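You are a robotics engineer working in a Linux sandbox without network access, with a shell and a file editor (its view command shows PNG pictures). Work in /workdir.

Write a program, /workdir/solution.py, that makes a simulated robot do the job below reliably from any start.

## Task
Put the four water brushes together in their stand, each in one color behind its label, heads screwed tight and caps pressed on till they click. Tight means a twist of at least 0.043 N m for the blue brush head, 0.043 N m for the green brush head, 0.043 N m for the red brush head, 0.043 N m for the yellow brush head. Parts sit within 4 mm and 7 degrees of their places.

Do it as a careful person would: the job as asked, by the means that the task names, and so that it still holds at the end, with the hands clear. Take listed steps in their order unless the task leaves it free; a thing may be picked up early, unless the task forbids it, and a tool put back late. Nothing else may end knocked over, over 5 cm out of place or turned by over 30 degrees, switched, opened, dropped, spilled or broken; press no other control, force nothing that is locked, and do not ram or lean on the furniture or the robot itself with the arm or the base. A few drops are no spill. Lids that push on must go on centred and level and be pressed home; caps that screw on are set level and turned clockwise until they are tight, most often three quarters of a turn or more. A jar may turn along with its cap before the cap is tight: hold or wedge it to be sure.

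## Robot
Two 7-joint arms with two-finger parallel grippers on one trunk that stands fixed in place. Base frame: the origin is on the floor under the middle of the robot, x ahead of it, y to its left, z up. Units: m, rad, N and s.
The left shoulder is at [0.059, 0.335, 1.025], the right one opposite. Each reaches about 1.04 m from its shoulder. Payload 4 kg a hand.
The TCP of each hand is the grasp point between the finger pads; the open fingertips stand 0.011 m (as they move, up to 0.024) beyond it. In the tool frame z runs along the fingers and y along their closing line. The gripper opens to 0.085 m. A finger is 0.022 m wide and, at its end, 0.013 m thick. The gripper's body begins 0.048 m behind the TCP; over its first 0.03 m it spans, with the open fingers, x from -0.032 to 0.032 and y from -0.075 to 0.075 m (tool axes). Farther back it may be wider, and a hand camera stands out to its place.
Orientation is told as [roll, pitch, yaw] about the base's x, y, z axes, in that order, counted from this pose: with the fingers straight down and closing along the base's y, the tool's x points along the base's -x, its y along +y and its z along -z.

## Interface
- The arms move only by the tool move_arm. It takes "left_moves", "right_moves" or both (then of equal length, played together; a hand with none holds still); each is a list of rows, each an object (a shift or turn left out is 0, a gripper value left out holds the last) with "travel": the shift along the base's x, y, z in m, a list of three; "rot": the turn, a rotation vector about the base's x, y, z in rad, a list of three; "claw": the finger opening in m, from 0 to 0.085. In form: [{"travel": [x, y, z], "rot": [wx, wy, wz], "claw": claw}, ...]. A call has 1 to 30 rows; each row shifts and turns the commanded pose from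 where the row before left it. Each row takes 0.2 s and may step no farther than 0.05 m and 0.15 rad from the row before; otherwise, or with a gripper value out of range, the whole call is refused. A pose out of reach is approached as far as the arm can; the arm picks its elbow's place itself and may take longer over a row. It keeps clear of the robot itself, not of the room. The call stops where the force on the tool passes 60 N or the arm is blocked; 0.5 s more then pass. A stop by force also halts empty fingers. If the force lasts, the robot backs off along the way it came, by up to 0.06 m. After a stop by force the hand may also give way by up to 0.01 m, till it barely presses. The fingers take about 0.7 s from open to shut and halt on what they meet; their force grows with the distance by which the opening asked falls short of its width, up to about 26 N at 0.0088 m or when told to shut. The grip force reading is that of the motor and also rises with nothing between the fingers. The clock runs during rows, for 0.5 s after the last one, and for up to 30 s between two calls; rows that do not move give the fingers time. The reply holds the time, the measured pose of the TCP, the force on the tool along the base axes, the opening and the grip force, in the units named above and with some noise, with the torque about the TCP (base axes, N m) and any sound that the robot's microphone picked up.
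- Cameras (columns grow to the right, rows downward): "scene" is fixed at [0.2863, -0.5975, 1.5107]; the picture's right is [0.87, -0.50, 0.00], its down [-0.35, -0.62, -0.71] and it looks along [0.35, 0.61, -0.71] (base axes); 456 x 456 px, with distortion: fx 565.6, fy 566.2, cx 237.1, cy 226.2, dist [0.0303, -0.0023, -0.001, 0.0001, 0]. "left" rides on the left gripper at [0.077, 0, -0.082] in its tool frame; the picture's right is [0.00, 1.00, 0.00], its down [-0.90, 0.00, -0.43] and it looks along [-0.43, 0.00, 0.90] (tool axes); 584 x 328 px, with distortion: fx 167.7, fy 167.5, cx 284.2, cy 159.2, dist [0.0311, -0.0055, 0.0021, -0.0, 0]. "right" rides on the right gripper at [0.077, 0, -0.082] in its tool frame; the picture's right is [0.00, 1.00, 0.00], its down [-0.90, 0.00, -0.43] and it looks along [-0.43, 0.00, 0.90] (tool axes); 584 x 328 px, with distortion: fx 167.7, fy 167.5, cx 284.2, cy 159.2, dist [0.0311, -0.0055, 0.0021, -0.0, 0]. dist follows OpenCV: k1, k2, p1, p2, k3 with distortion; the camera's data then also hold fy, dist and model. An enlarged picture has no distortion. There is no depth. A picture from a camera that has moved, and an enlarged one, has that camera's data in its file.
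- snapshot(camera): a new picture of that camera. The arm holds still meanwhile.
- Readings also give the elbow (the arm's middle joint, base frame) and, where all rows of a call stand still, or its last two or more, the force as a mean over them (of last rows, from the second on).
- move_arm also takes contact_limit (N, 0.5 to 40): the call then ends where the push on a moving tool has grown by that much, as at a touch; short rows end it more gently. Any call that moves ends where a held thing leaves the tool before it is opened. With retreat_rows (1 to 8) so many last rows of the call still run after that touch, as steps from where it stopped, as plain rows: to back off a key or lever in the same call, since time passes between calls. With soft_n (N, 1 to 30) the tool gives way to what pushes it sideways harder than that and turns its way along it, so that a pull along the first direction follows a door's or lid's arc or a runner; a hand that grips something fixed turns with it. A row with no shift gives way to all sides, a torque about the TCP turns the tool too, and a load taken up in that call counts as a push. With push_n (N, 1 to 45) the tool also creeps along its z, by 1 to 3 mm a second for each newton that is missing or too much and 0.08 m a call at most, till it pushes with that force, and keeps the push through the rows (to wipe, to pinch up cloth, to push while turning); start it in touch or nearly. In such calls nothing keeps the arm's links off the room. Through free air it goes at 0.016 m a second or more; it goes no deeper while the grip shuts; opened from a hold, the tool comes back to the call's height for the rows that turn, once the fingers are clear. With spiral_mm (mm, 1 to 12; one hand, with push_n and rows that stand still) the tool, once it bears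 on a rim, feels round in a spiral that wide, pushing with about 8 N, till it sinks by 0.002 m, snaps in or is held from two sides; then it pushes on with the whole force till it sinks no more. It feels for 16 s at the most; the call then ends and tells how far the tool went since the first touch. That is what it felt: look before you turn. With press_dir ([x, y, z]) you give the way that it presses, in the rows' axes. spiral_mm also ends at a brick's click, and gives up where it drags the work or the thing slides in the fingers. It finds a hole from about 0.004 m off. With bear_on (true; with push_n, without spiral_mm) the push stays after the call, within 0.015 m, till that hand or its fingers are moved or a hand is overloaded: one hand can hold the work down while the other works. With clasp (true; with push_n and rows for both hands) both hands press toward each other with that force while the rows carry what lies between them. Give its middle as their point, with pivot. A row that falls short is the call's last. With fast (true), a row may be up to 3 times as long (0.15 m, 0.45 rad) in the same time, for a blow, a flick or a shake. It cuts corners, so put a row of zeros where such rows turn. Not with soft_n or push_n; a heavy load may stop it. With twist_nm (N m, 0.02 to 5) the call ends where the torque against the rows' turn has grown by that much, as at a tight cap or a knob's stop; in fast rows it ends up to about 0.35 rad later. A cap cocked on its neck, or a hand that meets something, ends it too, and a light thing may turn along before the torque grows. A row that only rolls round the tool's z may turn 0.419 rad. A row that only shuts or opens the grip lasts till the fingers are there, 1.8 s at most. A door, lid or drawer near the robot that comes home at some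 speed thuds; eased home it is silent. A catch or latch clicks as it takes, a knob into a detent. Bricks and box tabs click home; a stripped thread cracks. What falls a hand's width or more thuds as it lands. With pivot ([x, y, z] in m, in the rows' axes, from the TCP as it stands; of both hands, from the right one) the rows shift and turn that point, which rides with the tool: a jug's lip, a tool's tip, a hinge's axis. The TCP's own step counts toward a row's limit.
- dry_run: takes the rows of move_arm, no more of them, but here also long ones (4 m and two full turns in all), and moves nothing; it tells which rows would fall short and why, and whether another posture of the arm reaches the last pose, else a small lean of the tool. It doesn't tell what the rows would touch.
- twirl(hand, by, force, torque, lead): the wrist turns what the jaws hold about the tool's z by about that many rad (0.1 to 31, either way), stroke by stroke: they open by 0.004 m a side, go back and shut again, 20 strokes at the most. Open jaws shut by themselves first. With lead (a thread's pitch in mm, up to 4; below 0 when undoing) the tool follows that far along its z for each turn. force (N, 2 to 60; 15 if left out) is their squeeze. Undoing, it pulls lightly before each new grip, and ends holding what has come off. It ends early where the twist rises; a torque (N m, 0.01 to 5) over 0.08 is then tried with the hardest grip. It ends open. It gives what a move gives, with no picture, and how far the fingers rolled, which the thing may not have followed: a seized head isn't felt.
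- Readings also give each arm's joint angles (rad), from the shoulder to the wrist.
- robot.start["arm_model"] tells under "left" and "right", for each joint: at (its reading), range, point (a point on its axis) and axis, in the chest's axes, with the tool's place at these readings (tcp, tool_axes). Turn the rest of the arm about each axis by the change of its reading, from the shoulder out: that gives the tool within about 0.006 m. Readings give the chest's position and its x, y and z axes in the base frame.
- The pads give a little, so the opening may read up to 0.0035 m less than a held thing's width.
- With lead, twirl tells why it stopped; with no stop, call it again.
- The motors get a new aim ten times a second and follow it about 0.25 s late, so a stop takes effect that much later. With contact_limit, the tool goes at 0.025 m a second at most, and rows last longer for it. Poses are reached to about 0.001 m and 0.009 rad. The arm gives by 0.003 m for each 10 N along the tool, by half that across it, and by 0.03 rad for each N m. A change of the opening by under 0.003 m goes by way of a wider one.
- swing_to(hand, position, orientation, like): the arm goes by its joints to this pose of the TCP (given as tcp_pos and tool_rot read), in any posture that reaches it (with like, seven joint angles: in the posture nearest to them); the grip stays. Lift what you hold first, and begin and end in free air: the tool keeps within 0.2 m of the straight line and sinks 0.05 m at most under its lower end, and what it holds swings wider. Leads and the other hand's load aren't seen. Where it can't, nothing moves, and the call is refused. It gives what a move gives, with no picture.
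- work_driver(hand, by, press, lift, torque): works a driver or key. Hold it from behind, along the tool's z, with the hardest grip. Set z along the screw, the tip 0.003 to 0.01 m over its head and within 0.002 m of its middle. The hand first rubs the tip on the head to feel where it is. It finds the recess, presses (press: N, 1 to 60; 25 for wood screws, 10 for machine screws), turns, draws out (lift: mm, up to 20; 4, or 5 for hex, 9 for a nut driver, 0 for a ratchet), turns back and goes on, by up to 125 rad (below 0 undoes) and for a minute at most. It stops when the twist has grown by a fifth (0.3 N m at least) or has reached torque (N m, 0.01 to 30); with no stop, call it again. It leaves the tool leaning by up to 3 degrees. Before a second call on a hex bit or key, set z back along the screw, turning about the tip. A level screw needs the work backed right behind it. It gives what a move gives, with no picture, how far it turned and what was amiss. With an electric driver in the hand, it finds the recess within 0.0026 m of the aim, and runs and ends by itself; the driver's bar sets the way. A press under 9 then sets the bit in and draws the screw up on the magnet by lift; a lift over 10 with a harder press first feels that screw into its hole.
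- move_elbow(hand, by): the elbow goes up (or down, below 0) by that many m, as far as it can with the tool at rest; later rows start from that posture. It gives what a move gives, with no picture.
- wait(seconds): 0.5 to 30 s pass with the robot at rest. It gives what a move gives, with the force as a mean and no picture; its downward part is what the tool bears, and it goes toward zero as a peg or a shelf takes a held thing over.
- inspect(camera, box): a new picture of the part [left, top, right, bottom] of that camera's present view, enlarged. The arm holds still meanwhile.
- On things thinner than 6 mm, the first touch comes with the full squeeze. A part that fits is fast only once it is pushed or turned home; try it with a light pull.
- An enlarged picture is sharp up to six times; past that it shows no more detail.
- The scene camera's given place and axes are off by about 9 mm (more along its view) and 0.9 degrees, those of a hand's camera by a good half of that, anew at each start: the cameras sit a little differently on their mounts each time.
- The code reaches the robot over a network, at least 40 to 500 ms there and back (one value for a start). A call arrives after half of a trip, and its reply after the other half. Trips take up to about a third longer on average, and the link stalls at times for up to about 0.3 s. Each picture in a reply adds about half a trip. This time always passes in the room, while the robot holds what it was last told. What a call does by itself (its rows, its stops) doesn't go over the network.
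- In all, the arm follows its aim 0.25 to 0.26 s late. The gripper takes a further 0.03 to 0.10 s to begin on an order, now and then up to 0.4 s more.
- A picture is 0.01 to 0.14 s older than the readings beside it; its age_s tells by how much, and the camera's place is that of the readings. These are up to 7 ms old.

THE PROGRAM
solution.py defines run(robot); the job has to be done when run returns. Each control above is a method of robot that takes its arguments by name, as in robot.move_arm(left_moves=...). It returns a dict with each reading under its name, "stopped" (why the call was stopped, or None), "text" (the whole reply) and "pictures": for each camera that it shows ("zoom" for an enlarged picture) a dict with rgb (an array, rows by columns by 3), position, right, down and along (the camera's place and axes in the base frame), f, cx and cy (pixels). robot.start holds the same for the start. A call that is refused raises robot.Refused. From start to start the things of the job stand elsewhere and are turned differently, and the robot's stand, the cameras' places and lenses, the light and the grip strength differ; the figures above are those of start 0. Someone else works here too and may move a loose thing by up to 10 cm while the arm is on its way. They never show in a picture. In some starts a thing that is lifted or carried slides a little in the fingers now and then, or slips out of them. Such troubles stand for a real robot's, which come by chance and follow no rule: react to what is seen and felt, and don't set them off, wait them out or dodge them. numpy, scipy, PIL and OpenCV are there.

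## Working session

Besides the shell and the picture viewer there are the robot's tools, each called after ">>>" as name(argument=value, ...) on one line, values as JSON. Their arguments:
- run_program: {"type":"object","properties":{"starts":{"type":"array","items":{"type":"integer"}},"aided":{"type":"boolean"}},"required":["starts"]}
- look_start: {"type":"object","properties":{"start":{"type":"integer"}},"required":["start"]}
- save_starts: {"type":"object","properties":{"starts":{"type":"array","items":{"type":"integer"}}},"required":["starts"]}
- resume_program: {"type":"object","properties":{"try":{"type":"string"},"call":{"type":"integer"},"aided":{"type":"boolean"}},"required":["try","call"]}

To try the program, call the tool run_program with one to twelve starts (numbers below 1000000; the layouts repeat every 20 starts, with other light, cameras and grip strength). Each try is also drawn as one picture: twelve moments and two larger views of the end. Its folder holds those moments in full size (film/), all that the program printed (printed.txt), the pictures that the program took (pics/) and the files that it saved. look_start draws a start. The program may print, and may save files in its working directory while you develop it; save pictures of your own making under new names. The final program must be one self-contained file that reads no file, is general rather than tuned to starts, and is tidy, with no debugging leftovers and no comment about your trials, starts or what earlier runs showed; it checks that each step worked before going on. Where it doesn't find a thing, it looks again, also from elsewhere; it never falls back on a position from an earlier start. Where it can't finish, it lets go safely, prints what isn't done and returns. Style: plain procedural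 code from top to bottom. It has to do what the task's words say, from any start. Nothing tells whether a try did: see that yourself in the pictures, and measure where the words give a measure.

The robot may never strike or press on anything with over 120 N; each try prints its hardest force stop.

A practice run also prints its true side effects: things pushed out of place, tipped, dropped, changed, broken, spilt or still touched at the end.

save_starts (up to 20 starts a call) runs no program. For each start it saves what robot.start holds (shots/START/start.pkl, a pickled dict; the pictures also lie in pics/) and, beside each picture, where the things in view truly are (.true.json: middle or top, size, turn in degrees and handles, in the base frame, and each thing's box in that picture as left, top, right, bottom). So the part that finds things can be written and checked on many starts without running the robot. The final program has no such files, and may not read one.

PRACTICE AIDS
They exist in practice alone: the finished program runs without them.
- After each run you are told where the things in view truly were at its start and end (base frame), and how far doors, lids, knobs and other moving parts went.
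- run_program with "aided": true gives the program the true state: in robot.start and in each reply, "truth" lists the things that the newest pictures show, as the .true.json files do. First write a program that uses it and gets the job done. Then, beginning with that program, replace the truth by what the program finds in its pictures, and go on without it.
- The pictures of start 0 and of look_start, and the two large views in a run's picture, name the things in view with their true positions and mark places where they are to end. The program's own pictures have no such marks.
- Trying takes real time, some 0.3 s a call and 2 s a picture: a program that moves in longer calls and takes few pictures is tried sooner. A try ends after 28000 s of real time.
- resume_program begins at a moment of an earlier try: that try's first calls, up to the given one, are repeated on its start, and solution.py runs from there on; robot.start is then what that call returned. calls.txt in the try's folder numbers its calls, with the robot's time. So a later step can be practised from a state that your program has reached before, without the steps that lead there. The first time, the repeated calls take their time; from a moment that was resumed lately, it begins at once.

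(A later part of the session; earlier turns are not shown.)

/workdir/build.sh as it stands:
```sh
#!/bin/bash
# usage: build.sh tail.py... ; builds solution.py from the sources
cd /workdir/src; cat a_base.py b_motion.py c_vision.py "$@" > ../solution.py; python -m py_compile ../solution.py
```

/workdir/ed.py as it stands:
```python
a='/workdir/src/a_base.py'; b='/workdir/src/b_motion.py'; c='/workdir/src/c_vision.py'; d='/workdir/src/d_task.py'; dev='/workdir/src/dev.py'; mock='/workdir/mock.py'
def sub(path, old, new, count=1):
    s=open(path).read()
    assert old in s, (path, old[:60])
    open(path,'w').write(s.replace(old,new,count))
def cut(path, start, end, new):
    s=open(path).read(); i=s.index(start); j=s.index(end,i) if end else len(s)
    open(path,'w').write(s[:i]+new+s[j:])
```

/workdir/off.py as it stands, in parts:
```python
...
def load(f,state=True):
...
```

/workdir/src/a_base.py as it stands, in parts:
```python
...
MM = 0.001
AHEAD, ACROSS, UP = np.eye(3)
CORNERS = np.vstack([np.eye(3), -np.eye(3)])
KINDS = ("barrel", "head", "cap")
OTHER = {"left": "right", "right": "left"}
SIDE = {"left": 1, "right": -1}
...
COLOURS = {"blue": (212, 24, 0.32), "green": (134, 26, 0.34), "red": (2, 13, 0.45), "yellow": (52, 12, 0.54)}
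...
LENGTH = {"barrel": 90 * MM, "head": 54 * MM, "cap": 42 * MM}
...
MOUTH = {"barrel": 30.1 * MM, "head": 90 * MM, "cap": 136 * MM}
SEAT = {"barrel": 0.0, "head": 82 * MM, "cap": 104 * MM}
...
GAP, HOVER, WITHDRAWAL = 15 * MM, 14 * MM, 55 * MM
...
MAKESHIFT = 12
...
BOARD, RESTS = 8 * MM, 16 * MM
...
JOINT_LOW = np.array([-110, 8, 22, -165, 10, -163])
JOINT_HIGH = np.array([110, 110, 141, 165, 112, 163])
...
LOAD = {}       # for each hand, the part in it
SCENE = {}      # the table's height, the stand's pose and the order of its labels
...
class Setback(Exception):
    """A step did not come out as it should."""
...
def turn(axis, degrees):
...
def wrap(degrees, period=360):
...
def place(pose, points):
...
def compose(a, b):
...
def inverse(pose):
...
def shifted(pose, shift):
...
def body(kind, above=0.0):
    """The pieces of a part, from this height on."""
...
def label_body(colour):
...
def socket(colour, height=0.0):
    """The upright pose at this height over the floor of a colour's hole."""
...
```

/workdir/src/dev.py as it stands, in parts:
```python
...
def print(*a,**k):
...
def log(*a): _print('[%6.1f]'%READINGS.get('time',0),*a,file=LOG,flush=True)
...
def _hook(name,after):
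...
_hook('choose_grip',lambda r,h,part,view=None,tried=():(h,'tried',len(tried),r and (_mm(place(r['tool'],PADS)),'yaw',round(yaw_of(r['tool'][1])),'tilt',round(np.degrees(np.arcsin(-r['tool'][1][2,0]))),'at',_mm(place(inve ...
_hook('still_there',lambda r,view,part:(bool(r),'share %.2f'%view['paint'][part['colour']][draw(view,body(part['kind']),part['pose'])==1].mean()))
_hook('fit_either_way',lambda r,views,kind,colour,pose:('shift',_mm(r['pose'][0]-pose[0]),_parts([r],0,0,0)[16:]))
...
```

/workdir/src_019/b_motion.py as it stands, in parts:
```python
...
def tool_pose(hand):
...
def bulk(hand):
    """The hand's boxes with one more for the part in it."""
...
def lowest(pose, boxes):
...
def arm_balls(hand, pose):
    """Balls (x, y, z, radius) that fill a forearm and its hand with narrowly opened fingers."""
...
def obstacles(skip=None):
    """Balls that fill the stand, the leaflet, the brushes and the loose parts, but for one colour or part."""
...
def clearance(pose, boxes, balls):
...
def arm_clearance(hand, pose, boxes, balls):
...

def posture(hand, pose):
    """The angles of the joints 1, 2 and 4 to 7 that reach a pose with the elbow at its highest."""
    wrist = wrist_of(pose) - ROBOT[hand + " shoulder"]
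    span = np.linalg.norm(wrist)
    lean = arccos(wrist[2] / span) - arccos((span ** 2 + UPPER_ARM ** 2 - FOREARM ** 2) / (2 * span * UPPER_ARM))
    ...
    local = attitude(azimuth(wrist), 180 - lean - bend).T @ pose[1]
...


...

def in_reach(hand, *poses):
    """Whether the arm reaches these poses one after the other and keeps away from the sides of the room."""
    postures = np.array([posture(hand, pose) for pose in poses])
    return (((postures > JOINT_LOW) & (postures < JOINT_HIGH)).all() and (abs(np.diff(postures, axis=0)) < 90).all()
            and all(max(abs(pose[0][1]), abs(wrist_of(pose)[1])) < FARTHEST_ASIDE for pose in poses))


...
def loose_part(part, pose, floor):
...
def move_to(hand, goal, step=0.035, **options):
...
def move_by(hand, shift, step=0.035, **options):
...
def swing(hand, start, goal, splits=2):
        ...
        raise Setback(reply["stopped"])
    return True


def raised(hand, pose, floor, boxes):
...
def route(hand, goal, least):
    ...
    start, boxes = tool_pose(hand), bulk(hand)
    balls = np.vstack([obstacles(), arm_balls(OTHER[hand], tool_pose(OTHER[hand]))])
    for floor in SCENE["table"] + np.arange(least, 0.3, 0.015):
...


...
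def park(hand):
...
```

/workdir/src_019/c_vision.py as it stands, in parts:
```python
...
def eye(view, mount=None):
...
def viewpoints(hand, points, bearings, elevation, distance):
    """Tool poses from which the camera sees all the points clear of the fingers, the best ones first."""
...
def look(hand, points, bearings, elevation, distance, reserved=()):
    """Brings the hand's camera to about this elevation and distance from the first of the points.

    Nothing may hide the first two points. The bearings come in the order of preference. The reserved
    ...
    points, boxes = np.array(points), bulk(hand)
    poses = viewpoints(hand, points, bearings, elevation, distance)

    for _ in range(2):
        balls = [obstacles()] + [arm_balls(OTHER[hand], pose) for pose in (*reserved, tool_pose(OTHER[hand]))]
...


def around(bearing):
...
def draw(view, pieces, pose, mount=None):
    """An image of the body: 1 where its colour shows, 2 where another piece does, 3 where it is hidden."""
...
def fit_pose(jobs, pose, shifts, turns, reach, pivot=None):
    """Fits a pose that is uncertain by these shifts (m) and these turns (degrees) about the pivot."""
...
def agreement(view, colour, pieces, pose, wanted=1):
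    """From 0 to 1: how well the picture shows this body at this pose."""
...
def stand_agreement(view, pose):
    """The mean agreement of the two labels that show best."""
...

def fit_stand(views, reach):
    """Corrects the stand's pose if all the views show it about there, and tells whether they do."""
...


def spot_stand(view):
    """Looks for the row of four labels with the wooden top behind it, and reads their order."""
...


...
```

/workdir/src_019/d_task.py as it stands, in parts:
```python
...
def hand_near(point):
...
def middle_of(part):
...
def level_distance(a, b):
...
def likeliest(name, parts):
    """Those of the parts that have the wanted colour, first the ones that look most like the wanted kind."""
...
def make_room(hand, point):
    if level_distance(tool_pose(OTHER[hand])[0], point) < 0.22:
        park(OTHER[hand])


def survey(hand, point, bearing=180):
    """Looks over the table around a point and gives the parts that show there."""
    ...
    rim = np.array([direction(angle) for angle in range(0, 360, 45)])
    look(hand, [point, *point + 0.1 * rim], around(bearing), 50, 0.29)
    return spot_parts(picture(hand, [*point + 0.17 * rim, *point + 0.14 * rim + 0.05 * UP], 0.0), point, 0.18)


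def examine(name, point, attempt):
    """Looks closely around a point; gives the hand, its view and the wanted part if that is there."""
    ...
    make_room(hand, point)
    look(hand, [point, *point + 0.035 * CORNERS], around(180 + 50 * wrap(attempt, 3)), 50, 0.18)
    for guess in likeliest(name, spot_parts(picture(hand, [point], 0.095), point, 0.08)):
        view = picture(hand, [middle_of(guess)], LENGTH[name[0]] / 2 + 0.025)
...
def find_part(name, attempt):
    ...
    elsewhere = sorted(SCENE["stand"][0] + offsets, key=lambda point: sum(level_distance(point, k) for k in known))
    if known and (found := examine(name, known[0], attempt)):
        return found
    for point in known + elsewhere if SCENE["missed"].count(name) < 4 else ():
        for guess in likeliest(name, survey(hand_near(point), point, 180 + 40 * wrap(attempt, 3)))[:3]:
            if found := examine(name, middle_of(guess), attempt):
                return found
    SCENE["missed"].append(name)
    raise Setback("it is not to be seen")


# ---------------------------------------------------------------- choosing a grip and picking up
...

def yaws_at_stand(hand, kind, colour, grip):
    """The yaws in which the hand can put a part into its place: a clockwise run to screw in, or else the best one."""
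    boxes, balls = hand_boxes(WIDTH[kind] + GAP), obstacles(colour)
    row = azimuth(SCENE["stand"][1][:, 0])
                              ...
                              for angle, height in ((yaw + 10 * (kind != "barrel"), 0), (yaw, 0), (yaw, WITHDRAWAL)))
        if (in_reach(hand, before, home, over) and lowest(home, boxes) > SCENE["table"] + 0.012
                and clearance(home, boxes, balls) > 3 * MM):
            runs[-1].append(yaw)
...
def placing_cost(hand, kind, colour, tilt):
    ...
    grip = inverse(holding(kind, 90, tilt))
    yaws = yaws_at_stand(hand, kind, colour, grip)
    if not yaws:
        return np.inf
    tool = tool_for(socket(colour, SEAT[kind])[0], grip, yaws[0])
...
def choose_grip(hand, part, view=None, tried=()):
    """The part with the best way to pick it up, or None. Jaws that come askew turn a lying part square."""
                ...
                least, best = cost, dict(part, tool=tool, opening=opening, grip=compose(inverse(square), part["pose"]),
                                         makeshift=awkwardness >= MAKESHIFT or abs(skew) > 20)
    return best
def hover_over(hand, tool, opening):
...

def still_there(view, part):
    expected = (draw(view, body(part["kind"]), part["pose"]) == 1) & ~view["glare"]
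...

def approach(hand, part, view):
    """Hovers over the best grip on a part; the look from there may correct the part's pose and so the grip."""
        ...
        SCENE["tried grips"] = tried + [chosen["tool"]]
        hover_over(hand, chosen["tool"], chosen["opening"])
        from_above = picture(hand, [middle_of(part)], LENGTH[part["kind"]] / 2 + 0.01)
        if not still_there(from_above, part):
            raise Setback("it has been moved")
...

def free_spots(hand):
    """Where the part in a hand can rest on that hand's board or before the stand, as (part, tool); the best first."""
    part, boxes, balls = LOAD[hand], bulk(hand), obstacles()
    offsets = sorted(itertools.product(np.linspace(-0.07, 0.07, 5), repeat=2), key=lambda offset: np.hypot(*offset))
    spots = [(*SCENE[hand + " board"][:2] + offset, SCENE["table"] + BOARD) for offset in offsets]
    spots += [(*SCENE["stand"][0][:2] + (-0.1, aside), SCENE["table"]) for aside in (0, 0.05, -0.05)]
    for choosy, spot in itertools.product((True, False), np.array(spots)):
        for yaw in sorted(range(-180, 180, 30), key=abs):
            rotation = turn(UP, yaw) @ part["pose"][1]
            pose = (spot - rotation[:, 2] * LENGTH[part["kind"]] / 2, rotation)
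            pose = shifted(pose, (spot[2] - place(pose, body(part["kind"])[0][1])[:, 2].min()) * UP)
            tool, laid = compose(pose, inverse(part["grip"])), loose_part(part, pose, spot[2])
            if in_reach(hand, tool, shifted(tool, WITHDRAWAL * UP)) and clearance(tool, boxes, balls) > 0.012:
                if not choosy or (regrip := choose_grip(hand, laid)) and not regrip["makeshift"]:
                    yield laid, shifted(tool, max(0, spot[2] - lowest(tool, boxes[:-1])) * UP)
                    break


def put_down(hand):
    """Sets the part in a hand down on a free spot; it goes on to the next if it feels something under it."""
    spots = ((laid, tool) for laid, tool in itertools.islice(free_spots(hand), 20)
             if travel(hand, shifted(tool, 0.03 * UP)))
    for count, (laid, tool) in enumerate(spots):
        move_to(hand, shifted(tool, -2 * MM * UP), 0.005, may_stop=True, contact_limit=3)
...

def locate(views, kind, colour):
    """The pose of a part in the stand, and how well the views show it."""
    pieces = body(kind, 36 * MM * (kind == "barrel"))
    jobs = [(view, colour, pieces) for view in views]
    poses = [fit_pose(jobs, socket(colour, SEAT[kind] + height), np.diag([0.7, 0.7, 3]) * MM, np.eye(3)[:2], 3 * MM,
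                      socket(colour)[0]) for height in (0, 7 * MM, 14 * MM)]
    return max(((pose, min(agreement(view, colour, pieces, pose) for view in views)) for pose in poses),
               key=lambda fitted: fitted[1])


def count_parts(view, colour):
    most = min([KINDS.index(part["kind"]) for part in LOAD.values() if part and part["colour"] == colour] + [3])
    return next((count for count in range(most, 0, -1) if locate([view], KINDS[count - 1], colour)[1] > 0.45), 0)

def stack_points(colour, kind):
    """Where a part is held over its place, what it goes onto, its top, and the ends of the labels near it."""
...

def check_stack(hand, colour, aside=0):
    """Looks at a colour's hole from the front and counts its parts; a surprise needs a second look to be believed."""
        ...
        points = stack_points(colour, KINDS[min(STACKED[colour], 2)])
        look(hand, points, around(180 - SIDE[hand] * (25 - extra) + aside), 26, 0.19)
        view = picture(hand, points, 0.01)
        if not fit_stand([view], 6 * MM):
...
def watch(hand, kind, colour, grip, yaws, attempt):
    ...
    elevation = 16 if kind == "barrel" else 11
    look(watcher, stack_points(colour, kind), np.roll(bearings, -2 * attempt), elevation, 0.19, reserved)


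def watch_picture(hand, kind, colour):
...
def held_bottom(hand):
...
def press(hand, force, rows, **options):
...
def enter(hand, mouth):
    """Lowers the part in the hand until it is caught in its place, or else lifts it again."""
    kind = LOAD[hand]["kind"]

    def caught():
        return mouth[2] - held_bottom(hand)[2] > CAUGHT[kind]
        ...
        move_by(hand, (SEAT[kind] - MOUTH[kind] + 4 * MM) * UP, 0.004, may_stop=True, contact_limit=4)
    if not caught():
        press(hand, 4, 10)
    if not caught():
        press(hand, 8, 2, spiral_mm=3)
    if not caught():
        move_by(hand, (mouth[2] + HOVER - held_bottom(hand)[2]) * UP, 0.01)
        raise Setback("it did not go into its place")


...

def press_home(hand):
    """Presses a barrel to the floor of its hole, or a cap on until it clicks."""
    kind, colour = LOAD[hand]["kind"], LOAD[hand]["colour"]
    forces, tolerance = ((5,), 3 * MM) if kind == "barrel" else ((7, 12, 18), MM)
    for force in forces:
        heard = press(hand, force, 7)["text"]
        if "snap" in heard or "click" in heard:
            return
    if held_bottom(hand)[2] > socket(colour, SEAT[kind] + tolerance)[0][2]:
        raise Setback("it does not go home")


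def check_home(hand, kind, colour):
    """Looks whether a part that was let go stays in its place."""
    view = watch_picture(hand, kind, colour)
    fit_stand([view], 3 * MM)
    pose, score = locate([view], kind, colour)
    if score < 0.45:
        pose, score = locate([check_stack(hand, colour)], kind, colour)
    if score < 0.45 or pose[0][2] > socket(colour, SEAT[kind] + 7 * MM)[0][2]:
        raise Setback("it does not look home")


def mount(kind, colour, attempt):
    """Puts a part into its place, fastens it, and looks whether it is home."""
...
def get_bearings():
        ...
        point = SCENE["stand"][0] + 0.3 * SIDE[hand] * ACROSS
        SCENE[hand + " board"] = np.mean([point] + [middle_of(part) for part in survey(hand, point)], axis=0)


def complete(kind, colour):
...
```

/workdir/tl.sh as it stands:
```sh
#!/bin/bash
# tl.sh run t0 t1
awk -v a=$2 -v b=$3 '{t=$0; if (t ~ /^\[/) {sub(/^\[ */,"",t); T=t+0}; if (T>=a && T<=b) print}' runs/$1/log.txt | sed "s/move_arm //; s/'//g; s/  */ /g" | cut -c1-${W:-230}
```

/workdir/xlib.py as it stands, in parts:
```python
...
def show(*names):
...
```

```bash
cd /workdir; cat > slips.py <<'E'
import sys,glob,re
for r in sorted(sum([glob.glob('runs/'+a+'_*') for a in sys.argv[1:]],[])):
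    try: L=open(r+'/log.txt').read().split('\n')
    except FileNotFoundError: continue
    for i,l in enumerate(L):
        m=re.search(r'>> (\w+) (\w+): it left the fingers',l)
        if not m: continue
        p=[x for x in L[:i] if ' p [' in x][-1]; lift=[x for x in L[:i] if "'fetch']" in x and ' p [' in x][-1]
        st=[x for x in L[:i] if 'fit_stand' in x][-1]
        nxt=next((x for x in L[i:] if re.search(rf'^\s+\w+ {m[1]} mid.*true',x) and f'{m[2]} {m[1]}' in x),'')
        ok=next((x for x in L[i:] if f'=== OK {m[2]} {m[1]}' in x),'none')
        print(r[5:],l[:9],m[1],m[2],'lift',lift[:8],re.search(r'p (\[.*?\])',lift)[1],'at',re.search(r'p (\[.*?\])',p)[1],'stand',re.search(r'\], (\[.*?\])',st)[1],'\n      ',re.sub(r'.*score','score',nxt),ok[:9])
E
python slips.py 019; W=200 ./tl.sh 019_start7 500 640 | grep  "VIEW\|>>\|blue mid\|choose_grip" | sed 's/ skew.*//'
```

```text
019_start0 [ 308.3]  red barrel lift [ 298.9] [0.7065 0.4096 0.8263] at [0.6713 0.3009 0.9015] stand [627.6, 60.7, 802.0] 
       score 0.71 true ([0.834, 0.431, 0.768], [0.762, 0.775], 90, -147.0) [ 566.4] 
019_start0 [ 448.4]  red barrel lift [ 442.9] [0.5923 0.3354 0.8239] at [0.6285 0.3368 0.8628] stand [628.5, 60.3, 802.0] 
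       score 0.95 true ([0.614, 0.339, 0.774], [0.768, 0.781], 90, 53.0) [ 566.4] 
019_start0 [1597.2]  blue cap lift [1584.9] [ 0.6621 -0.3243  0.8388] at [ 0.6587 -0.1152  0.9733] stand [628.9, 61.4, 802.0] 
       score 0.82 true ([0.657, -0.149, 0.789], [0.768, 0.81], 0, 109.0) [1655.8] 
019_start14 [1142.4]  yellow head lift [1111.3] [ 0.5167 -0.3008  0.8308] at [ 0.567  -0.1062  0.9189] stand [563.8, 8.2, 801.9] 
       score 0.66 true ([0.558, -0.162, 0.776], [0.766, 0.785], 90, 177.0) [1354.2] 
019_start7 [ 190.2]  yellow barrel lift [ 184.0] [0.4316 0.2908 0.8253] at [0.4314 0.2916 0.8997] stand [465.4, -38.8, 802.2] 
       score 0.80 true ([0.432, 0.307, 0.782], [0.776, 0.789], 90, 1.0) [ 243.2] 
019_start7 [ 455.1]  blue barrel lift [ 443.0] [0.4866 0.1804 0.825 ] at [0.5469 0.1199 0.9489] stand [466.0, -39.7, 802.2] 
       score 0.92 true ([0.69, 0.284, 0.768], [0.762, 0.775], 90, 56.0) [ 655.1] 
019_start7 [1388.1]  green cap lift [1385.8] [ 0.5194 -0.3363  0.8401] at [ 0.5193 -0.3363  0.8397] stand [466.1, -39.5, 802.2] 
       score 0.84 true ([0.52, -0.336, 0.789], [0.768, 0.81], 0, -106.0) [1508.5] 
019_start7 [1430.2]  green cap lift [1422.4] [ 0.5196 -0.3365  0.8399] at [ 0.5153 -0.2562  0.9731] stand [466.2, -38.7, 802.2] 
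       score 0.80 true ([0.488, -0.299, 0.775], [0.767, 0.783], 90, 13.0) [1508.5] 
[ 500.0] VIEW v054_examine_right
 head blue mid [429.1, -332.1, 795.1] axis [0.0, 0.0, 1.0] floor 8.0 score 0.81 true ([0.429, -0.332, 0.792], [0.768, 0.816], 0, -93.0)
[ 504.3] VIEW v055_survey_right
 head blue mid [429.0, -332.5, 795.1] axis [0.0, 0.0, 1.0] floor 8.0 score 0.86 true ([0.429, -0.332, 0.792], [0.768, 0.816], 0, -93.0)
 cap blue mid [518.9, -466.1, 781.1] axis [0.0, 0.0, 1.0] floor 0.0 score 0.77 true ([0.514, -0.456, 0.789], [0.768, 0.81], 0, -93.0)
[ 511.9] VIEW v056_examine_right
 head blue mid [429.1, -332.0, 795.1] axis [0.0, 0.0, 1.0] floor 8.0 score 0.85 true ([0.429, -0.332, 0.792], [0.768, 0.816], 0, -93.0)
[ 513.9] VIEW v057_examine_right
 head blue mid [429.1, -332.1, 795.1] axis [0.0, 0.0, 1.0] floor 8.0 score 0.81 true ([0.429, -0.332, 0.792], [0.768, 0.816], 0, -93.0)
[ 517.9] VIEW v058_examine_right
 cap blue mid [513.5, -455.9, 789.1] axis [0.0, 0.0, 1.0] floor 8.0 score 0.78 true ([0.514, -0.456, 0.789], [0.768, 0.81], 0, -93.0)
[ 519.8] VIEW v059_examine_right
 cap blue mid [513.5, -456.0, 789.1] axis [0.0, 0.0, 1.0] floor 8.0 score 0.82 true ([0.514, -0.456, 0.789], [0.768, 0.81], 0, -93.0)
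[ 523.8] VIEW v060_survey_right
 head blue mid [428.8, -332.0, 795.1] axis [0.0, 0.0, 1.0] floor 8.0 score 0.86 true ([0.429, -0.332, 0.792], [0.768, 0.816], 0, -93.0)
 cap blue mid [511.9, -456.2, 789.1] axis [0.0, 0.0, 1.0] floor 8.0 score 0.73 true ([0.514, -0.456, 0.789], [0.768, 0.81], 0, -93.0)
[ 531.4] VIEW v061_examine_right
 head blue mid [429.0, -332.0, 795.1] axis [0.0, 0.0, 1.0] floor 8.0 score 0.77 true ([0.429, -0.332, 0.792], [0.768, 0.816], 0, -93.0)
[ 533.6] VIEW v062_examine_right
 head blue mid [429.1, -332.0, 795.1] axis [0.0, 0.0, 1.0] floor 8.0 score 0.82 true ([0.429, -0.332, 0.792], [0.768, 0.816], 0, -93.0)
[ 537.2] VIEW v063_examine_right
 cap blue mid [513.6, -455.8, 789.1] axis [0.0, 0.0, 1.0] floor 8.0 score 0.74 true ([0.514, -0.456, 0.789], [0.768, 0.81], 0, -93.0)
[ 539.1] VIEW v064_examine_right
 cap blue mid [513.6, -455.7, 789.1] axis [0.0, 0.0, 1.0] floor 8.0 score 0.80 true ([0.514, -0.456, 0.789], [0.768, 0.81], 0, -93.0)
[ 543.7] VIEW v065_survey_right
 cap blue mid [513.4, -457.0, 789.1] axis [0.0, 0.0, 1.0] floor 8.0 score 0.65 true ([0.514, -0.456, 0.789], [0.768, 0.81], 0, -93.0)
[ 547.9] VIEW v066_examine_right
 cap blue mid [513.3, -456.6, 789.1] axis [0.0, 0.0, 1.0] floor 8.0 score 0.77 true ([0.514, -0.456, 0.789], [0.768, 0.81], 0, -93.0)
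[ 550.1] VIEW v067_examine_right
 cap blue mid [513.6, -456.6, 789.1] axis [0.0, 0.0, 1.0] floor 8.0 score 0.83 true ([0.514, -0.456, 0.789], [0.768, 0.81], 0, -93.0)
[ 553.5] VIEW v068_survey_right
 cap blue mid [512.7, -455.2, 789.1] axis [0.0, 0.0, 1.0] floor 8.0 score 0.81 true ([0.514, -0.456, 0.789], [0.768, 0.81], 0, -93.0)
[ 558.1] VIEW v069_examine_right
 cap blue mid [513.3, -456.0, 789.1] axis [0.0, 0.0, 1.0] floor 8.0 score 0.77 true ([0.514, -0.456, 0.789], [0.768, 0.81], 0, -93.0)
[ 560.1] VIEW v070_examine_right
 cap blue mid [513.5, -456.1, 789.1] axis [0.0, 0.0, 1.0] floor 8.0 score 0.80 true ([0.514, -0.456, 0.789], [0.768, 0.81], 0, -93.0)
[ 566.8] VIEW v071_survey_right
[ 575.1] VIEW v072_survey_left
[ 579.3] VIEW v073_survey_left
 barrel blue mid [692.3, 281.8, 766.6] axis [-0.82, 0.57, 0.0] floor 0.0 score 0.92 true ([0.69, 0.284, 0.768], [0.762, 0.775], 90, 56.0)
[ 593.1] VIEW v074_examine_left
 barrel blue mid [690.6, 282.8, 766.6] axis [-0.82, 0.57, 0.0] floor 0.0 score 0.90 true ([0.69, 0.284, 0.768], [0.762, 0.775], 90, 56.0)
[ 595.0] VIEW v075_examine_left
 barrel blue mid [690.6, 282.6, 766.6] axis [-0.82, 0.57, 0.0] floor 0.0 score 0.89 true ([0.69, 0.284, 0.768], [0.762, 0.775], 90, 56.0)
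[ 595.0] # choose_grip (0.0s) (left, tried, 0, ([685.0, 286.5, 775.2], yaw, -214, tilt, -43, at, 51.7, open, 33.0, makeshift, False, peg, 0.0, room, 54.9))
[ 610.5] VIEW v076_approach_left
[ 610.5] # fit_either_way (0.2s) (shift, [0.2, 0.3, 0.0], barrel blue mid [690.7, 282.9, 766.6] axis [-0.83, 0.56, 0.0] floor 0.0 score 0.79 true ([0.69, 0.284, 0.768], [0.762, 0.775], 90, 56.0))
```

```bash
cd /workdir; W=210 ./tl.sh 019_start0 380 570 | grep  ">>\|red mid\|choose_grip\|close_on, set_op\|put_down\]" | sed 's/ j \[[^]]*\]//; s/ M \[[^]]*\]//; s/ skew.*//'; echo;  W=210 ./tl.sh 019_start14 1110 1360 | grep  ">>\|yellow mid\|choose_grip\|close_on, set_op\|put_down\]\|# aim\|# measure\|# twist\|OK" | sed 's/ j \[[^]]*\]//; s/ M \[[^]]*\]//; s/ skew.*//'
```

```text
[ 380.8] 191 [aim, put_down] left 7 {contact_limit: 3} p [0.6137 0.3297 0.8008] yaw -147 tilt -45 F [-0.1, 0.0, 1.2] w 0.0181 STOP stopped in row 7 
[ 380.8] # choose_grip (0.1s) (left, tried, 0, ([663.5, 379.2, 782.5], yaw, -97, tilt, 35, at, 51.8, open, 37.5, makeshift, False, peg, None, room, 14.5))
[ 392.2] 196 [aim, put_down] left 7 {contact_limit: 3} p [0.6533 0.36 0.8009] yaw -117 tilt -45 F [-0.5, 0.6, 0.1] w 0.0181 STOP stopped in row 7 (lef
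[ 392.2] # choose_grip (0.0s) (left, tried, 0, ([586.7, 343.8, 782.5], yaw, -57, tilt, 35, at, 51.8, open, 33.0, makeshift, False, peg, None, room, 8.5))
[ 404.9] 201 [aim, put_down] left 7 {contact_limit: 3} p [0.5987 0.3257 0.7929] yaw -57 tilt -45 F [-1.1, -0.8, 2.7] w 0.0181 
[ 407.5] # put_down (0.5s) barrel red mid [590.4, 338.1, 774.4] axis [-0.55, 0.84, 0.0] floor 8.0 score 1.00 true ([0.591, 0.338, 0.774], [0.768, 0.781], 90, 33.0)
[ 407.5] >> red barrel: it was laid down for a better grip
 barrel red mid [590.7, 338.4, 774.4] axis [-0.54, 0.84, 0.0] floor 8.0 score 0.90 true ([0.591, 0.338, 0.774], [0.768, 0.781], 90, 33.0)
 barrel red mid [590.8, 338.4, 774.4] axis [-0.54, 0.84, 0.0] floor 8.0 score 0.91 true ([0.591, 0.338, 0.774], [0.768, 0.781], 90, 33.0)
[ 427.8] # choose_grip (0.0s) (left, tried, 0, ([593.0, 335.1, 778.1], yaw, -57, tilt, 2, at, 41.0, open, 33.0, makeshift, True, peg, 0.0, room, 24.8))
[ 435.8] # fit_either_way (0.2s) (shift, [0.0, -0.1, 0.0], barrel red mid [590.8, 338.3, 774.4] axis [-0.54, 0.84, 0.0] floor 8.0 score 0.93 true ([0.591, 0.338, 0.774], [0.768, 0.781], 90, 33.0))
[ 441.4] 222 [close_on, set_opening] left 1 {} p [0.5924 0.3356 0.7936] yaw -57 tilt 2 F [-0.3, 1.0, 0.7] w 0.0179 
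[ 442.9] # choose_grip (0.0s) (left, tried, 0, ([619.4, 341.2, 782.5], yaw, -47, tilt, 35, at, 51.8, open, 37.5, makeshift, False, peg, None, room, 3.6))
[ 448.4] >> red barrel: it left the fingers
 barrel red mid [613.6, 339.4, 774.4] axis [-0.79, 0.61, 0.0] floor 8.0 score 0.95 true ([0.614, 0.339, 0.774], [0.768, 0.781], 90, 53.0)
 barrel red mid [613.7, 339.4, 774.4] axis [-0.79, 0.61, 0.0] floor 8.0 score 0.94 true ([0.614, 0.339, 0.774], [0.768, 0.781], 90, 53.0)
[ 465.6] # choose_grip (0.0s) (left, tried, 0, ([616.9, 336.9, 778.1], yaw, -38, tilt, 2, at, 41.0, open, 33.0, makeshift, True, peg, 0.0, room, 27.9))
[ 476.1] # fit_either_way (0.2s) (shift, [0.7, -0.6, 0.0], barrel red mid [614.2, 338.5, 774.4] axis [-0.8, 0.61, 0.0] floor 8.0 score 0.77 true ([0.614, 0.339, 0.774], [0.768, 0.781], 90, 53.0))
[ 482.8] 245 [close_on, set_opening] left 1 {} p [0.6161 0.3374 0.7998] yaw -38 tilt 2 F [-1.0, -0.4, 0.3] w 0.018 
[ 484.3] # choose_grip (0.0s) (left, tried, 0, ([626.3, 344.8, 782.5], yaw, -118, tilt, 35, at, 51.8, open, 37.5, makeshift, False, peg, None, room, 9.0))
[ 494.2] 250 [aim, put_down] left 7 {contact_limit: 3} p [0.6256 0.335 0.8 ] yaw -98 tilt 2 F [0.4, 0.5, 0.3] w 0.0176 STOP stopped in row 7 (left h
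[ 497.4] # put_down (0.1s) barrel red mid [625.4, 338.1, 774.4] axis [0.13, 0.99, 0.0] floor 8.0 score 1.00 true ([0.626, 0.338, 0.774], [0.768, 0.781], 90, -8.0)
[ 497.4] >> red barrel: it was laid down for a better grip
 barrel red mid [626.2, 338.5, 774.4] axis [0.14, 0.99, 0.0] floor 8.0 score 0.93 true ([0.626, 0.338, 0.774], [0.768, 0.781], 90, -8.0)
 barrel red mid [626.2, 338.5, 774.4] axis [0.14, 0.99, 0.0] floor 8.0 score 0.91 true ([0.626, 0.338, 0.774], [0.768, 0.781], 90, -8.0)
[ 516.5] # choose_grip (0.0s) (left, tried, 0, ([627.1, 345.2, 782.5], yaw, 62, tilt, -35, at, 51.8, open, 37.5, makeshift, False, peg, 0.0, room, 9.0))
[ 530.3] # fit_either_way (0.2s) (shift, [0.3, -0.2, 0.0], barrel red mid [626.5, 338.3, 774.4] axis [0.14, 0.99, 0.0] floor 8.0 score 0.87 true ([0.626, 0.338, 0.774], [0.768, 0.781], 90, -8.0))
[ 536.2] 272 [close_on, set_opening] left 1 {} p [0.6308 0.3528 0.7967] yaw 62 tilt -35 F [-1.9, 0.4, 3.2] w 0.0185 

[1142.4] >> yellow head: it left the fingers
 head yellow mid [558.7, -161.9, 775.7] axis [-0.04, -1.0, 0.0] floor 8.0 score 0.66 true ([0.558, -0.162, 0.776], [0.766, 0.785], 90, 177.0)
 head yellow mid [558.3, -161.8, 775.7] axis [-0.05, -1.0, 0.0] floor 8.0 score 0.78 true ([0.558, -0.162, 0.776], [0.766, 0.785], 90, 177.0)
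[1176.1] # choose_grip (0.3s) (right, tried, 0, ([558.6, -156.2, 782.5], yaw, 87, tilt, 35, at, 21.3, open, 31.0, makeshift, False, peg, 0.2, room, 18.5))
[1182.2] # fit_either_way (0.2s) (shift, [-0.1, 0.0, 0.0], head yellow mid [558.3, -161.8, 775.7] axis [-0.04, -1.0, 0.0] floor 8.0 score 0.82 true ([0.558, -0.162, 0.776], [0.766, 0.785], 90, 177.0))
[1188.2] 589 [close_on, set_opening] right 1 {} p [ 0.5584 -0.165 0.795 ] yaw 87 tilt 35 F [-0.2, 0.1, -0.9] w 0.0153 
[1216.5] # measure_grip head yellow shift [-1.1, -0.1, 0.8] turn -0.9 score 0.73 0.20 bottom [570.0, -82.2, 875.1] true ([0.57, -0.082, 0.902], [0.875, 0.928], 0, -6.0)
[1219.4] # aim (0.9s) (mouth, [571.5, -81.7, 861.8], bottom-mouth, [0.3, -0.5, 2.4], yaws, 249, 249)
[1225.0] >> yellow head: it needs another grip to be turned
[1252.6] 619 [close_on, set_opening] right 1 {} p [ 0.5715 -0.0809 0.8913] yaw -61 tilt -0 F [0.6, 0.0, 0.6] w 0.0157 
[1326.5] # twist (0.0s) (np.float64(0.02), 2)
[1330.1] # twist (0.0s) (np.float64(0.095), 2)
[1333.6] # twist (0.0s) (np.float64(0.156), 2)
[1340.0] # twist (0.0s) (np.float64(0.143), 5)
[1350.5] # twist (0.0s) (np.float64(0.003), 6)
[1354.2] === OK head yellow ([0.571, -0.081, 0.881], [0.854, 0.907], 0, -8.0)
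```

```bash
cd /workdir; python - <<'E'
from ed import *
# --- reach with some angle to spare
sub(a,'''def in_reach(hand, *poses):''','''def in_reach(hand, *poses, spare=0):''')
sub(a,'''    return (((postures > JOINT_LOW) & (postures < JOINT_HIGH)).all() and (abs(np.diff(postures, axis=0)) < 90).all()
''','''    return (((postures > JOINT_LOW + spare) & (postures < JOINT_HIGH - spare)).all()
            and (abs(np.diff(postures, axis=0)) < 90).all()
''')
sub(a,'''def posture(hand, pose):''','''def other_arm(hand):
    return arm_balls(OTHER[hand], tool_pose(OTHER[hand]))


def posture(hand, pose):''')
sub(b,"np.vstack([obstacles(), arm_balls(OTHER[hand], tool_pose(OTHER[hand]))])","np.vstack([obstacles(), other_arm(hand)])")
# --- look tells whether it got there
sub(c,'''    """Brings the hand's camera to about this elevation and distance from the first of the points.
''','''    """Brings the camera to about this elevation and distance from the first point; tells whether it got there.
''')
sub(c,'''    poses = viewpoints(hand, points, bearings, elevation, distance)

    for _ in range(2):''','''    poses = viewpoints(hand, points, bearings, elevation, distance)
    for _ in range(2):''')
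sub(c,'''            return
        park(OTHER[hand])
    raise Setback(f"the {hand} camera finds no place to look from")''','''            return True
        park(OTHER[hand])
    return False''')
sub(d,'''    look(hand, [point, *point + 0.1 * rim], around(bearing), 50, 0.29)
''','''    if not look(hand, [point, point, *point + 0.1 * rim], around(bearing), 50, 0.29):
        return []
''')
sub(d,'''    look(hand, [point, *point + 0.035 * CORNERS], around(180 + 50 * wrap(attempt, 3)), 50, 0.18)
''','''    if not look(hand, [point, point, *point + 0.035 * CORNERS], around(180 + 50 * wrap(attempt, 3)), 50, 0.18):
        return None
''')
sub(d,'''        look(hand, points, around(180 - SIDE[hand] * (25 - extra) + aside), 26, 0.19)
''','''        if not look(hand, points, around(180 - SIDE[hand] * (25 - extra) + aside), 26, 0.19):
            continue
''')
sub(d,'''    look(watcher, stack_points(colour, kind), np.roll(bearings, -2 * attempt), elevation, 0.19, reserved)
''','''    if not look(watcher, stack_points(colour, kind), np.roll(bearings, -2 * attempt), elevation, 0.19, reserved):
        raise Setback(f"the {watcher} camera finds no place to watch from")
''')
# --- search does not look twice at the same other part
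sub(d,'''    if known and (found := examine(name, known[0], attempt)):
        return found
    for point in known + elsewhere if SCENE["missed"].count(name) < 4 else ():
        for guess in likeliest(name, survey(hand_near(point), point, 180 + 40 * wrap(attempt, 3)))[:3]:
            if found := examine(name, middle_of(guess), attempt):
                return found
''','''    if known and (found := examine(name, known[0], attempt)):
        return found
    examined = []
    for point in known + elsewhere if SCENE["missed"].count(name) < 4 else ():
        for guess in likeliest(name, survey(hand_near(point), point, 180 + 40 * wrap(attempt, 3)))[:3]:
            if all(level_distance(middle_of(guess), old) > 0.02 for old in examined):
                examined.append(middle_of(guess))
                if found := examine(name, middle_of(guess), attempt):
                    return found
''')
# --- planning keeps some room to spare
sub(d,'''def yaws_at_stand(hand, kind, colour, grip):
    """The yaws in which the hand can put a part into its place: a clockwise run to screw in, or else the best one."""
''','''def yaws_at_stand(hand, kind, colour, grip, spare=0):
    """The yaws in which the hand can put a part into its place: a clockwise run to screw in, or else the best one.

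    So many degrees of each joint, and so many millimetres around the hand, are kept spare.
    """
''')
sub(d,'''        if (in_reach(hand, before, home, over) and lowest(home, boxes) > SCENE["table"] + 0.012
                and clearance(home, boxes, balls) > 3 * MM):''','''        room = min(clearance(home, boxes, balls), lowest(home, boxes) - SCENE["table"] - 9 * MM)
        if room > (3 + spare) * MM and in_reach(hand, before, home, over, spare=spare):''')
sub(d,'''    yaws = yaws_at_stand(hand, kind, colour, grip)
    if not yaws:
        return np.inf''','''    yaws = yaws_at_stand(hand, kind, colour, grip, spare=2)
    if not yaws:
        return np.inf''')
# --- the other arm makes room before a part is picked up
sub(d,'''        hover_over(hand, chosen["tool"], chosen["opening"])
        from_above''','''        if arm_clearance(hand, chosen["tool"], bulk(hand), other_arm(hand)) < 0.04:
            park(OTHER[hand])
        hover_over(hand, chosen["tool"], chosen["opening"])
        from_above''')
sub(d,'''                                         makeshift=awkwardness >= MAKESHIFT or abs(skew) > 20)''','''                                         makeshift=awkwardness >= MAKESHIFT or abs(skew) > 20,
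                                         easy=awkwardness < MAKESHIFT and skew == 0 and room > 0.008)''')
cut(d,'def free_spots(hand):','def put_down(hand):','''def free_spots(hand):
    """Where the part in a hand can rest on that hand's board or before the stand, as (part, tool).

    First come the spots away from the pegs and rests that the parts were found on, with an easy grip.
    """
    part, boxes, balls = LOAD[hand], bulk(hand), np.vstack([obstacles(), other_arm(hand)])
    offsets = sorted(itertools.product(np.linspace(-0.075, 0.075, 7), repeat=2), key=lambda offset: np.hypot(*offset))
    spots = [(*SCENE[hand + " board"][:2] + offset, SCENE["table"] + BOARD) for offset in offsets]
    spots += [(*SCENE["stand"][0][:2] + (-0.1, aside), SCENE["table"]) for aside in (0, 0.05, -0.05)]
    for choosy, spot in itertools.product((True, False), np.array(spots)):
        for yaw in sorted(range(-180, 180, 30), key=abs):
            rotation = turn(UP, yaw) @ part["pose"][1]
            pose = (spot - rotation[:, 2] * LENGTH[part["kind"]] / 2, rotation)
            pose = shifted(pose, (spot[2] - place(pose, body(part["kind"])[0][1])[:, 2].min()) * UP)
            tool, laid = compose(pose, inverse(part["grip"])), loose_part(part, pose, spot[2])
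            if (in_reach(hand, tool, shifted(tool, WITHDRAWAL * UP)) and arm_clearance(hand, tool, boxes, balls) > 0.012
                    and (not choosy or clearance(tool, boxes[-1:], SCENE["first places"]) > 0.012
                         and (regrip := choose_grip(hand, laid)) and regrip["easy"])):
                yield laid, shifted(tool, max(0, spot[2] - lowest(tool, boxes[:-1])) * UP)
                break


''')
sub(d,'''        SCENE[hand + " board"] = np.mean([point] + [middle_of(part) for part in survey(hand, point)], axis=0)
''','''        SCENE[hand + " board"] = np.mean([point] + [middle_of(part) for part in survey(hand, point)], axis=0)
    SCENE["first places"] = obstacles()
''')
# --- locate: a barrel shows from the stand's top on
cut(d,'def locate(views, kind, colour):','def count_parts','''def locate(views, kind, colour):
    """The pose of a part in the stand, and how well the views show it."""
    fits = []
    for height in (0, 7 * MM, 14 * MM):
        pieces = body(kind, (MOUTH[kind] - height) * (kind == "barrel"))
        pose = fit_pose([(view, colour, pieces) for view in views], socket(colour, SEAT[kind] + height),
                        np.diag([0.7, 0.7, 2]) * MM, np.eye(3)[:2], 3 * MM, socket(colour)[0])
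        fits.append((pose, np.mean([agreement(view, colour, pieces, pose) for view in views])))
    return max(fits, key=lambda fitted: fitted[1])


''')
# --- the stand: further views only have to show the labels' colours
cut(c,'def fit_stand(views, reach):','def spot_stand','''def colour_share(view, bodies, pose):
    """The share of what is to be seen of these (colour, pieces) that has its colour."""
    values = np.concatenate([view["paint"][colour][(draw(view, pieces, pose) == 1) & ~view["glare"]]
                             for colour, pieces in bodies])
    return (values.sum() + 20) / (len(values) + 20)


def fit_stand(views, reach):
    """Corrects the stand's pose if the first view shows it about there and no other denies it; tells whether so."""
    labels = [(colour, label_body(colour)) for colour in COLOURS]
    pose = fit_pose([(view, *label) for view in views for label in labels], SCENE["stand"], reach * np.eye(3)[:2],
                    4 * UP, reach)
    if stand_agreement(views[0], pose) < 0.45 or any(colour_share(view, labels, pose) < 0.4 for view in views[1:]):
        return False
    SCENE["stand"] = pose
    return True


''')
cut(d,'def still_there(view, part):','def approach','')
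sub(d,'''        if not still_there(from_above, part):''','''        if colour_share(from_above, [(part["colour"], body(part["kind"]))], part["pose"]) < 0.35:''')
# --- a head that took the barrel up with it is on its thread
sub(d,'''    kind = LOAD[hand]["kind"]

    def caught():''','''    kind, colour = LOAD[hand]["kind"], LOAD[hand]["colour"]

    def caught():''')
sub(d,'''    if not caught():
        move_by(hand, (mouth[2] + HOVER - held_bottom(hand)[2]) * UP, 0.01)
        raise Setback("it did not go into its place")
''','''    if not caught():
        sunk = tool_pose(hand)
        move_by(hand, (mouth[2] + HOVER - held_bottom(hand)[2]) * UP, 0.005)
        # A head that takes its barrel along is on the thread after all.
        if kind != "head" or height_in_stand([watch_picture(hand, kind, colour)], "barrel", colour) < HOVER / 2:
            raise Setback("it did not go into its place")
        move_to(hand, sunk, 0.004, may_stop=True, contact_limit=4)
''')
sub(d,'''def count_parts(view, colour):''','''def height_in_stand(views, kind, colour):
    """How far a part is over its seat; not a number if it does not show."""
    pose, score = locate(views, kind, colour)
    return pose[0][2] - socket(colour, SEAT[kind])[0][2] if score > 0.45 else np.nan


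def count_parts(view, colour):''')
cut(d,'def press_home(hand):','def mount(','''def press_home(hand):
    """Presses a barrel to the floor of its hole, or a cap on until it clicks."""
    kind, colour = LOAD[hand]["kind"], LOAD[hand]["colour"]
    for force in (5, 6, 6, 7) if kind == "barrel" else (7, 12, 18):
        heard = press(hand, force, 7)["text"]
        height = held_bottom(hand)[2] - socket(colour, SEAT[kind])[0][2]
        if "snap" in heard or "click" in heard or kind == "barrel" and height < 3 * MM:
            return
    if height > MM:
        raise Setback("it does not go home")


def check_home(hand, kind, colour):
    """Looks whether a part that was let go stays in its place."""
    view = watch_picture(hand, kind, colour)
    fit_stand([view], 3 * MM)
    if not any(height_in_stand([each or check_stack(hand, colour)], kind, colour) < 6 * MM for each in (view, None)):
        raise Setback("it does not look home")


''')
sub(d,'''        if kind != "head" or height_in_stand([watch_picture(hand, kind, colour)], "barrel", colour) < HOVER / 2:
            raise Setback("it did not go into its place")
''','''        if not (kind == "head" and height_in_stand(watch_picture(hand, kind, colour), "barrel", colour) > HOVER / 2):
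            raise Setback("it did not go into its place")
''')
sub(d,"def height_in_stand(views, kind, colour):","def height_in_stand(view, kind, colour):")
sub(d,'''    pose, score = locate(views, kind, colour)
    return pose[0][2]''','''    pose, score = locate([view], kind, colour)
    return pose[0][2]''')
sub(d,'''    if not any(height_in_stand([each or check_stack(hand, colour)], kind, colour) < 6 * MM for each in (view, None)):
''','''    if not (height_in_stand(view, kind, colour) < 6 * MM
            or height_in_stand(check_stack(hand, colour), kind, colour) < 6 * MM):
''')
sub(d,"range(most, 0, -1) if locate([view], KINDS[count - 1], colour)[1] > 0.45), 0)","range(most, 0, -1) if locate([view], KINDS[count - 1], colour)[1] > 0.45), 0)")
sub(dev,'''_hook('still_there',lambda r,view,part:(bool(r),'share %.2f'%view['paint'][part['colour']][draw(view,body(part['kind']),part['pose'])==1].mean()))''','''_hook('colour_share',lambda r,view,bodies,pose:(len(bodies),round(float(r),2)))''')
E
./build.sh d_task.py; cat > t.py <<'E'
from off import *
# all watcher views: new stand check, new locate against truth
rows=[]
for r in sorted(glob.glob('runs/019_*')):
    fs=sorted(glob.glob(r+'/v*.png')); first=None
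    L=open(r+'/log.txt').read()
    for f in fs:
        if 'check_stack' in f: first=f
        if '_aim_' not in f: continue
        a=load(first); b=load(f); part=[p for p in S.LOAD.values() if p][0]; kind,col=part['kind'],part['colour']
        ok=S.fit_stand([a,b],.002); sh=S.colour_share(b,[(c,S.label_body(c)) for c in S.COLOURS],S.SCENE['stand'])
        line=[f[5:-4],kind,ok,round(float(sh),2)]
        if kind!='barrel':
            below=S.KINDS[S.KINDS.index(kind)-1]; pose,sc=S.locate([a,b],below,col)
            line+=[round(1000*(pose[0][2]-S.socket(col,S.SEAT[below])[0][2]),1),round(float(sc),2)]
        rows.append(line)
print('not ok',[x for x in rows if not x[2]]); print('lowest shares',sorted(rows,key=lambda x:x[3])[:6])
for k in ('head','cap'):
    R=[x for x in rows if x[1]==k]; print(k,'dz',np.percentile([x[4] for x in R],[0,10,50,90,100]),'score',np.percentile([x[5] for x in R],[0,10,50,90,100]))
E
time python t.py
```

```text
Traceback (most recent call last):
  File "<stdin>", line 3, in <module>
  File "/workdir/ed.py", line 4, in sub
    assert old in s, (path, old[:60])
           ^^^^^^^^
AssertionError: ('/workdir/src/a_base.py', 'def in_reach(hand, *poses):')
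Traceback (most recent call last):
  File "/workdir/t.py", line 11, in <module>
    ok=S.fit_stand([a,b],.002); sh=S.colour_share(b,[(c,S.label_body(c)) for c in S.COLOURS],S.SCENE['stand'])
                                   ^^^^^^^^^^^^^^
AttributeError: module 'solution' has no attribute 'colour_share'

real	0m0.574s
user	0m0.688s
sys	0m0.049s
```

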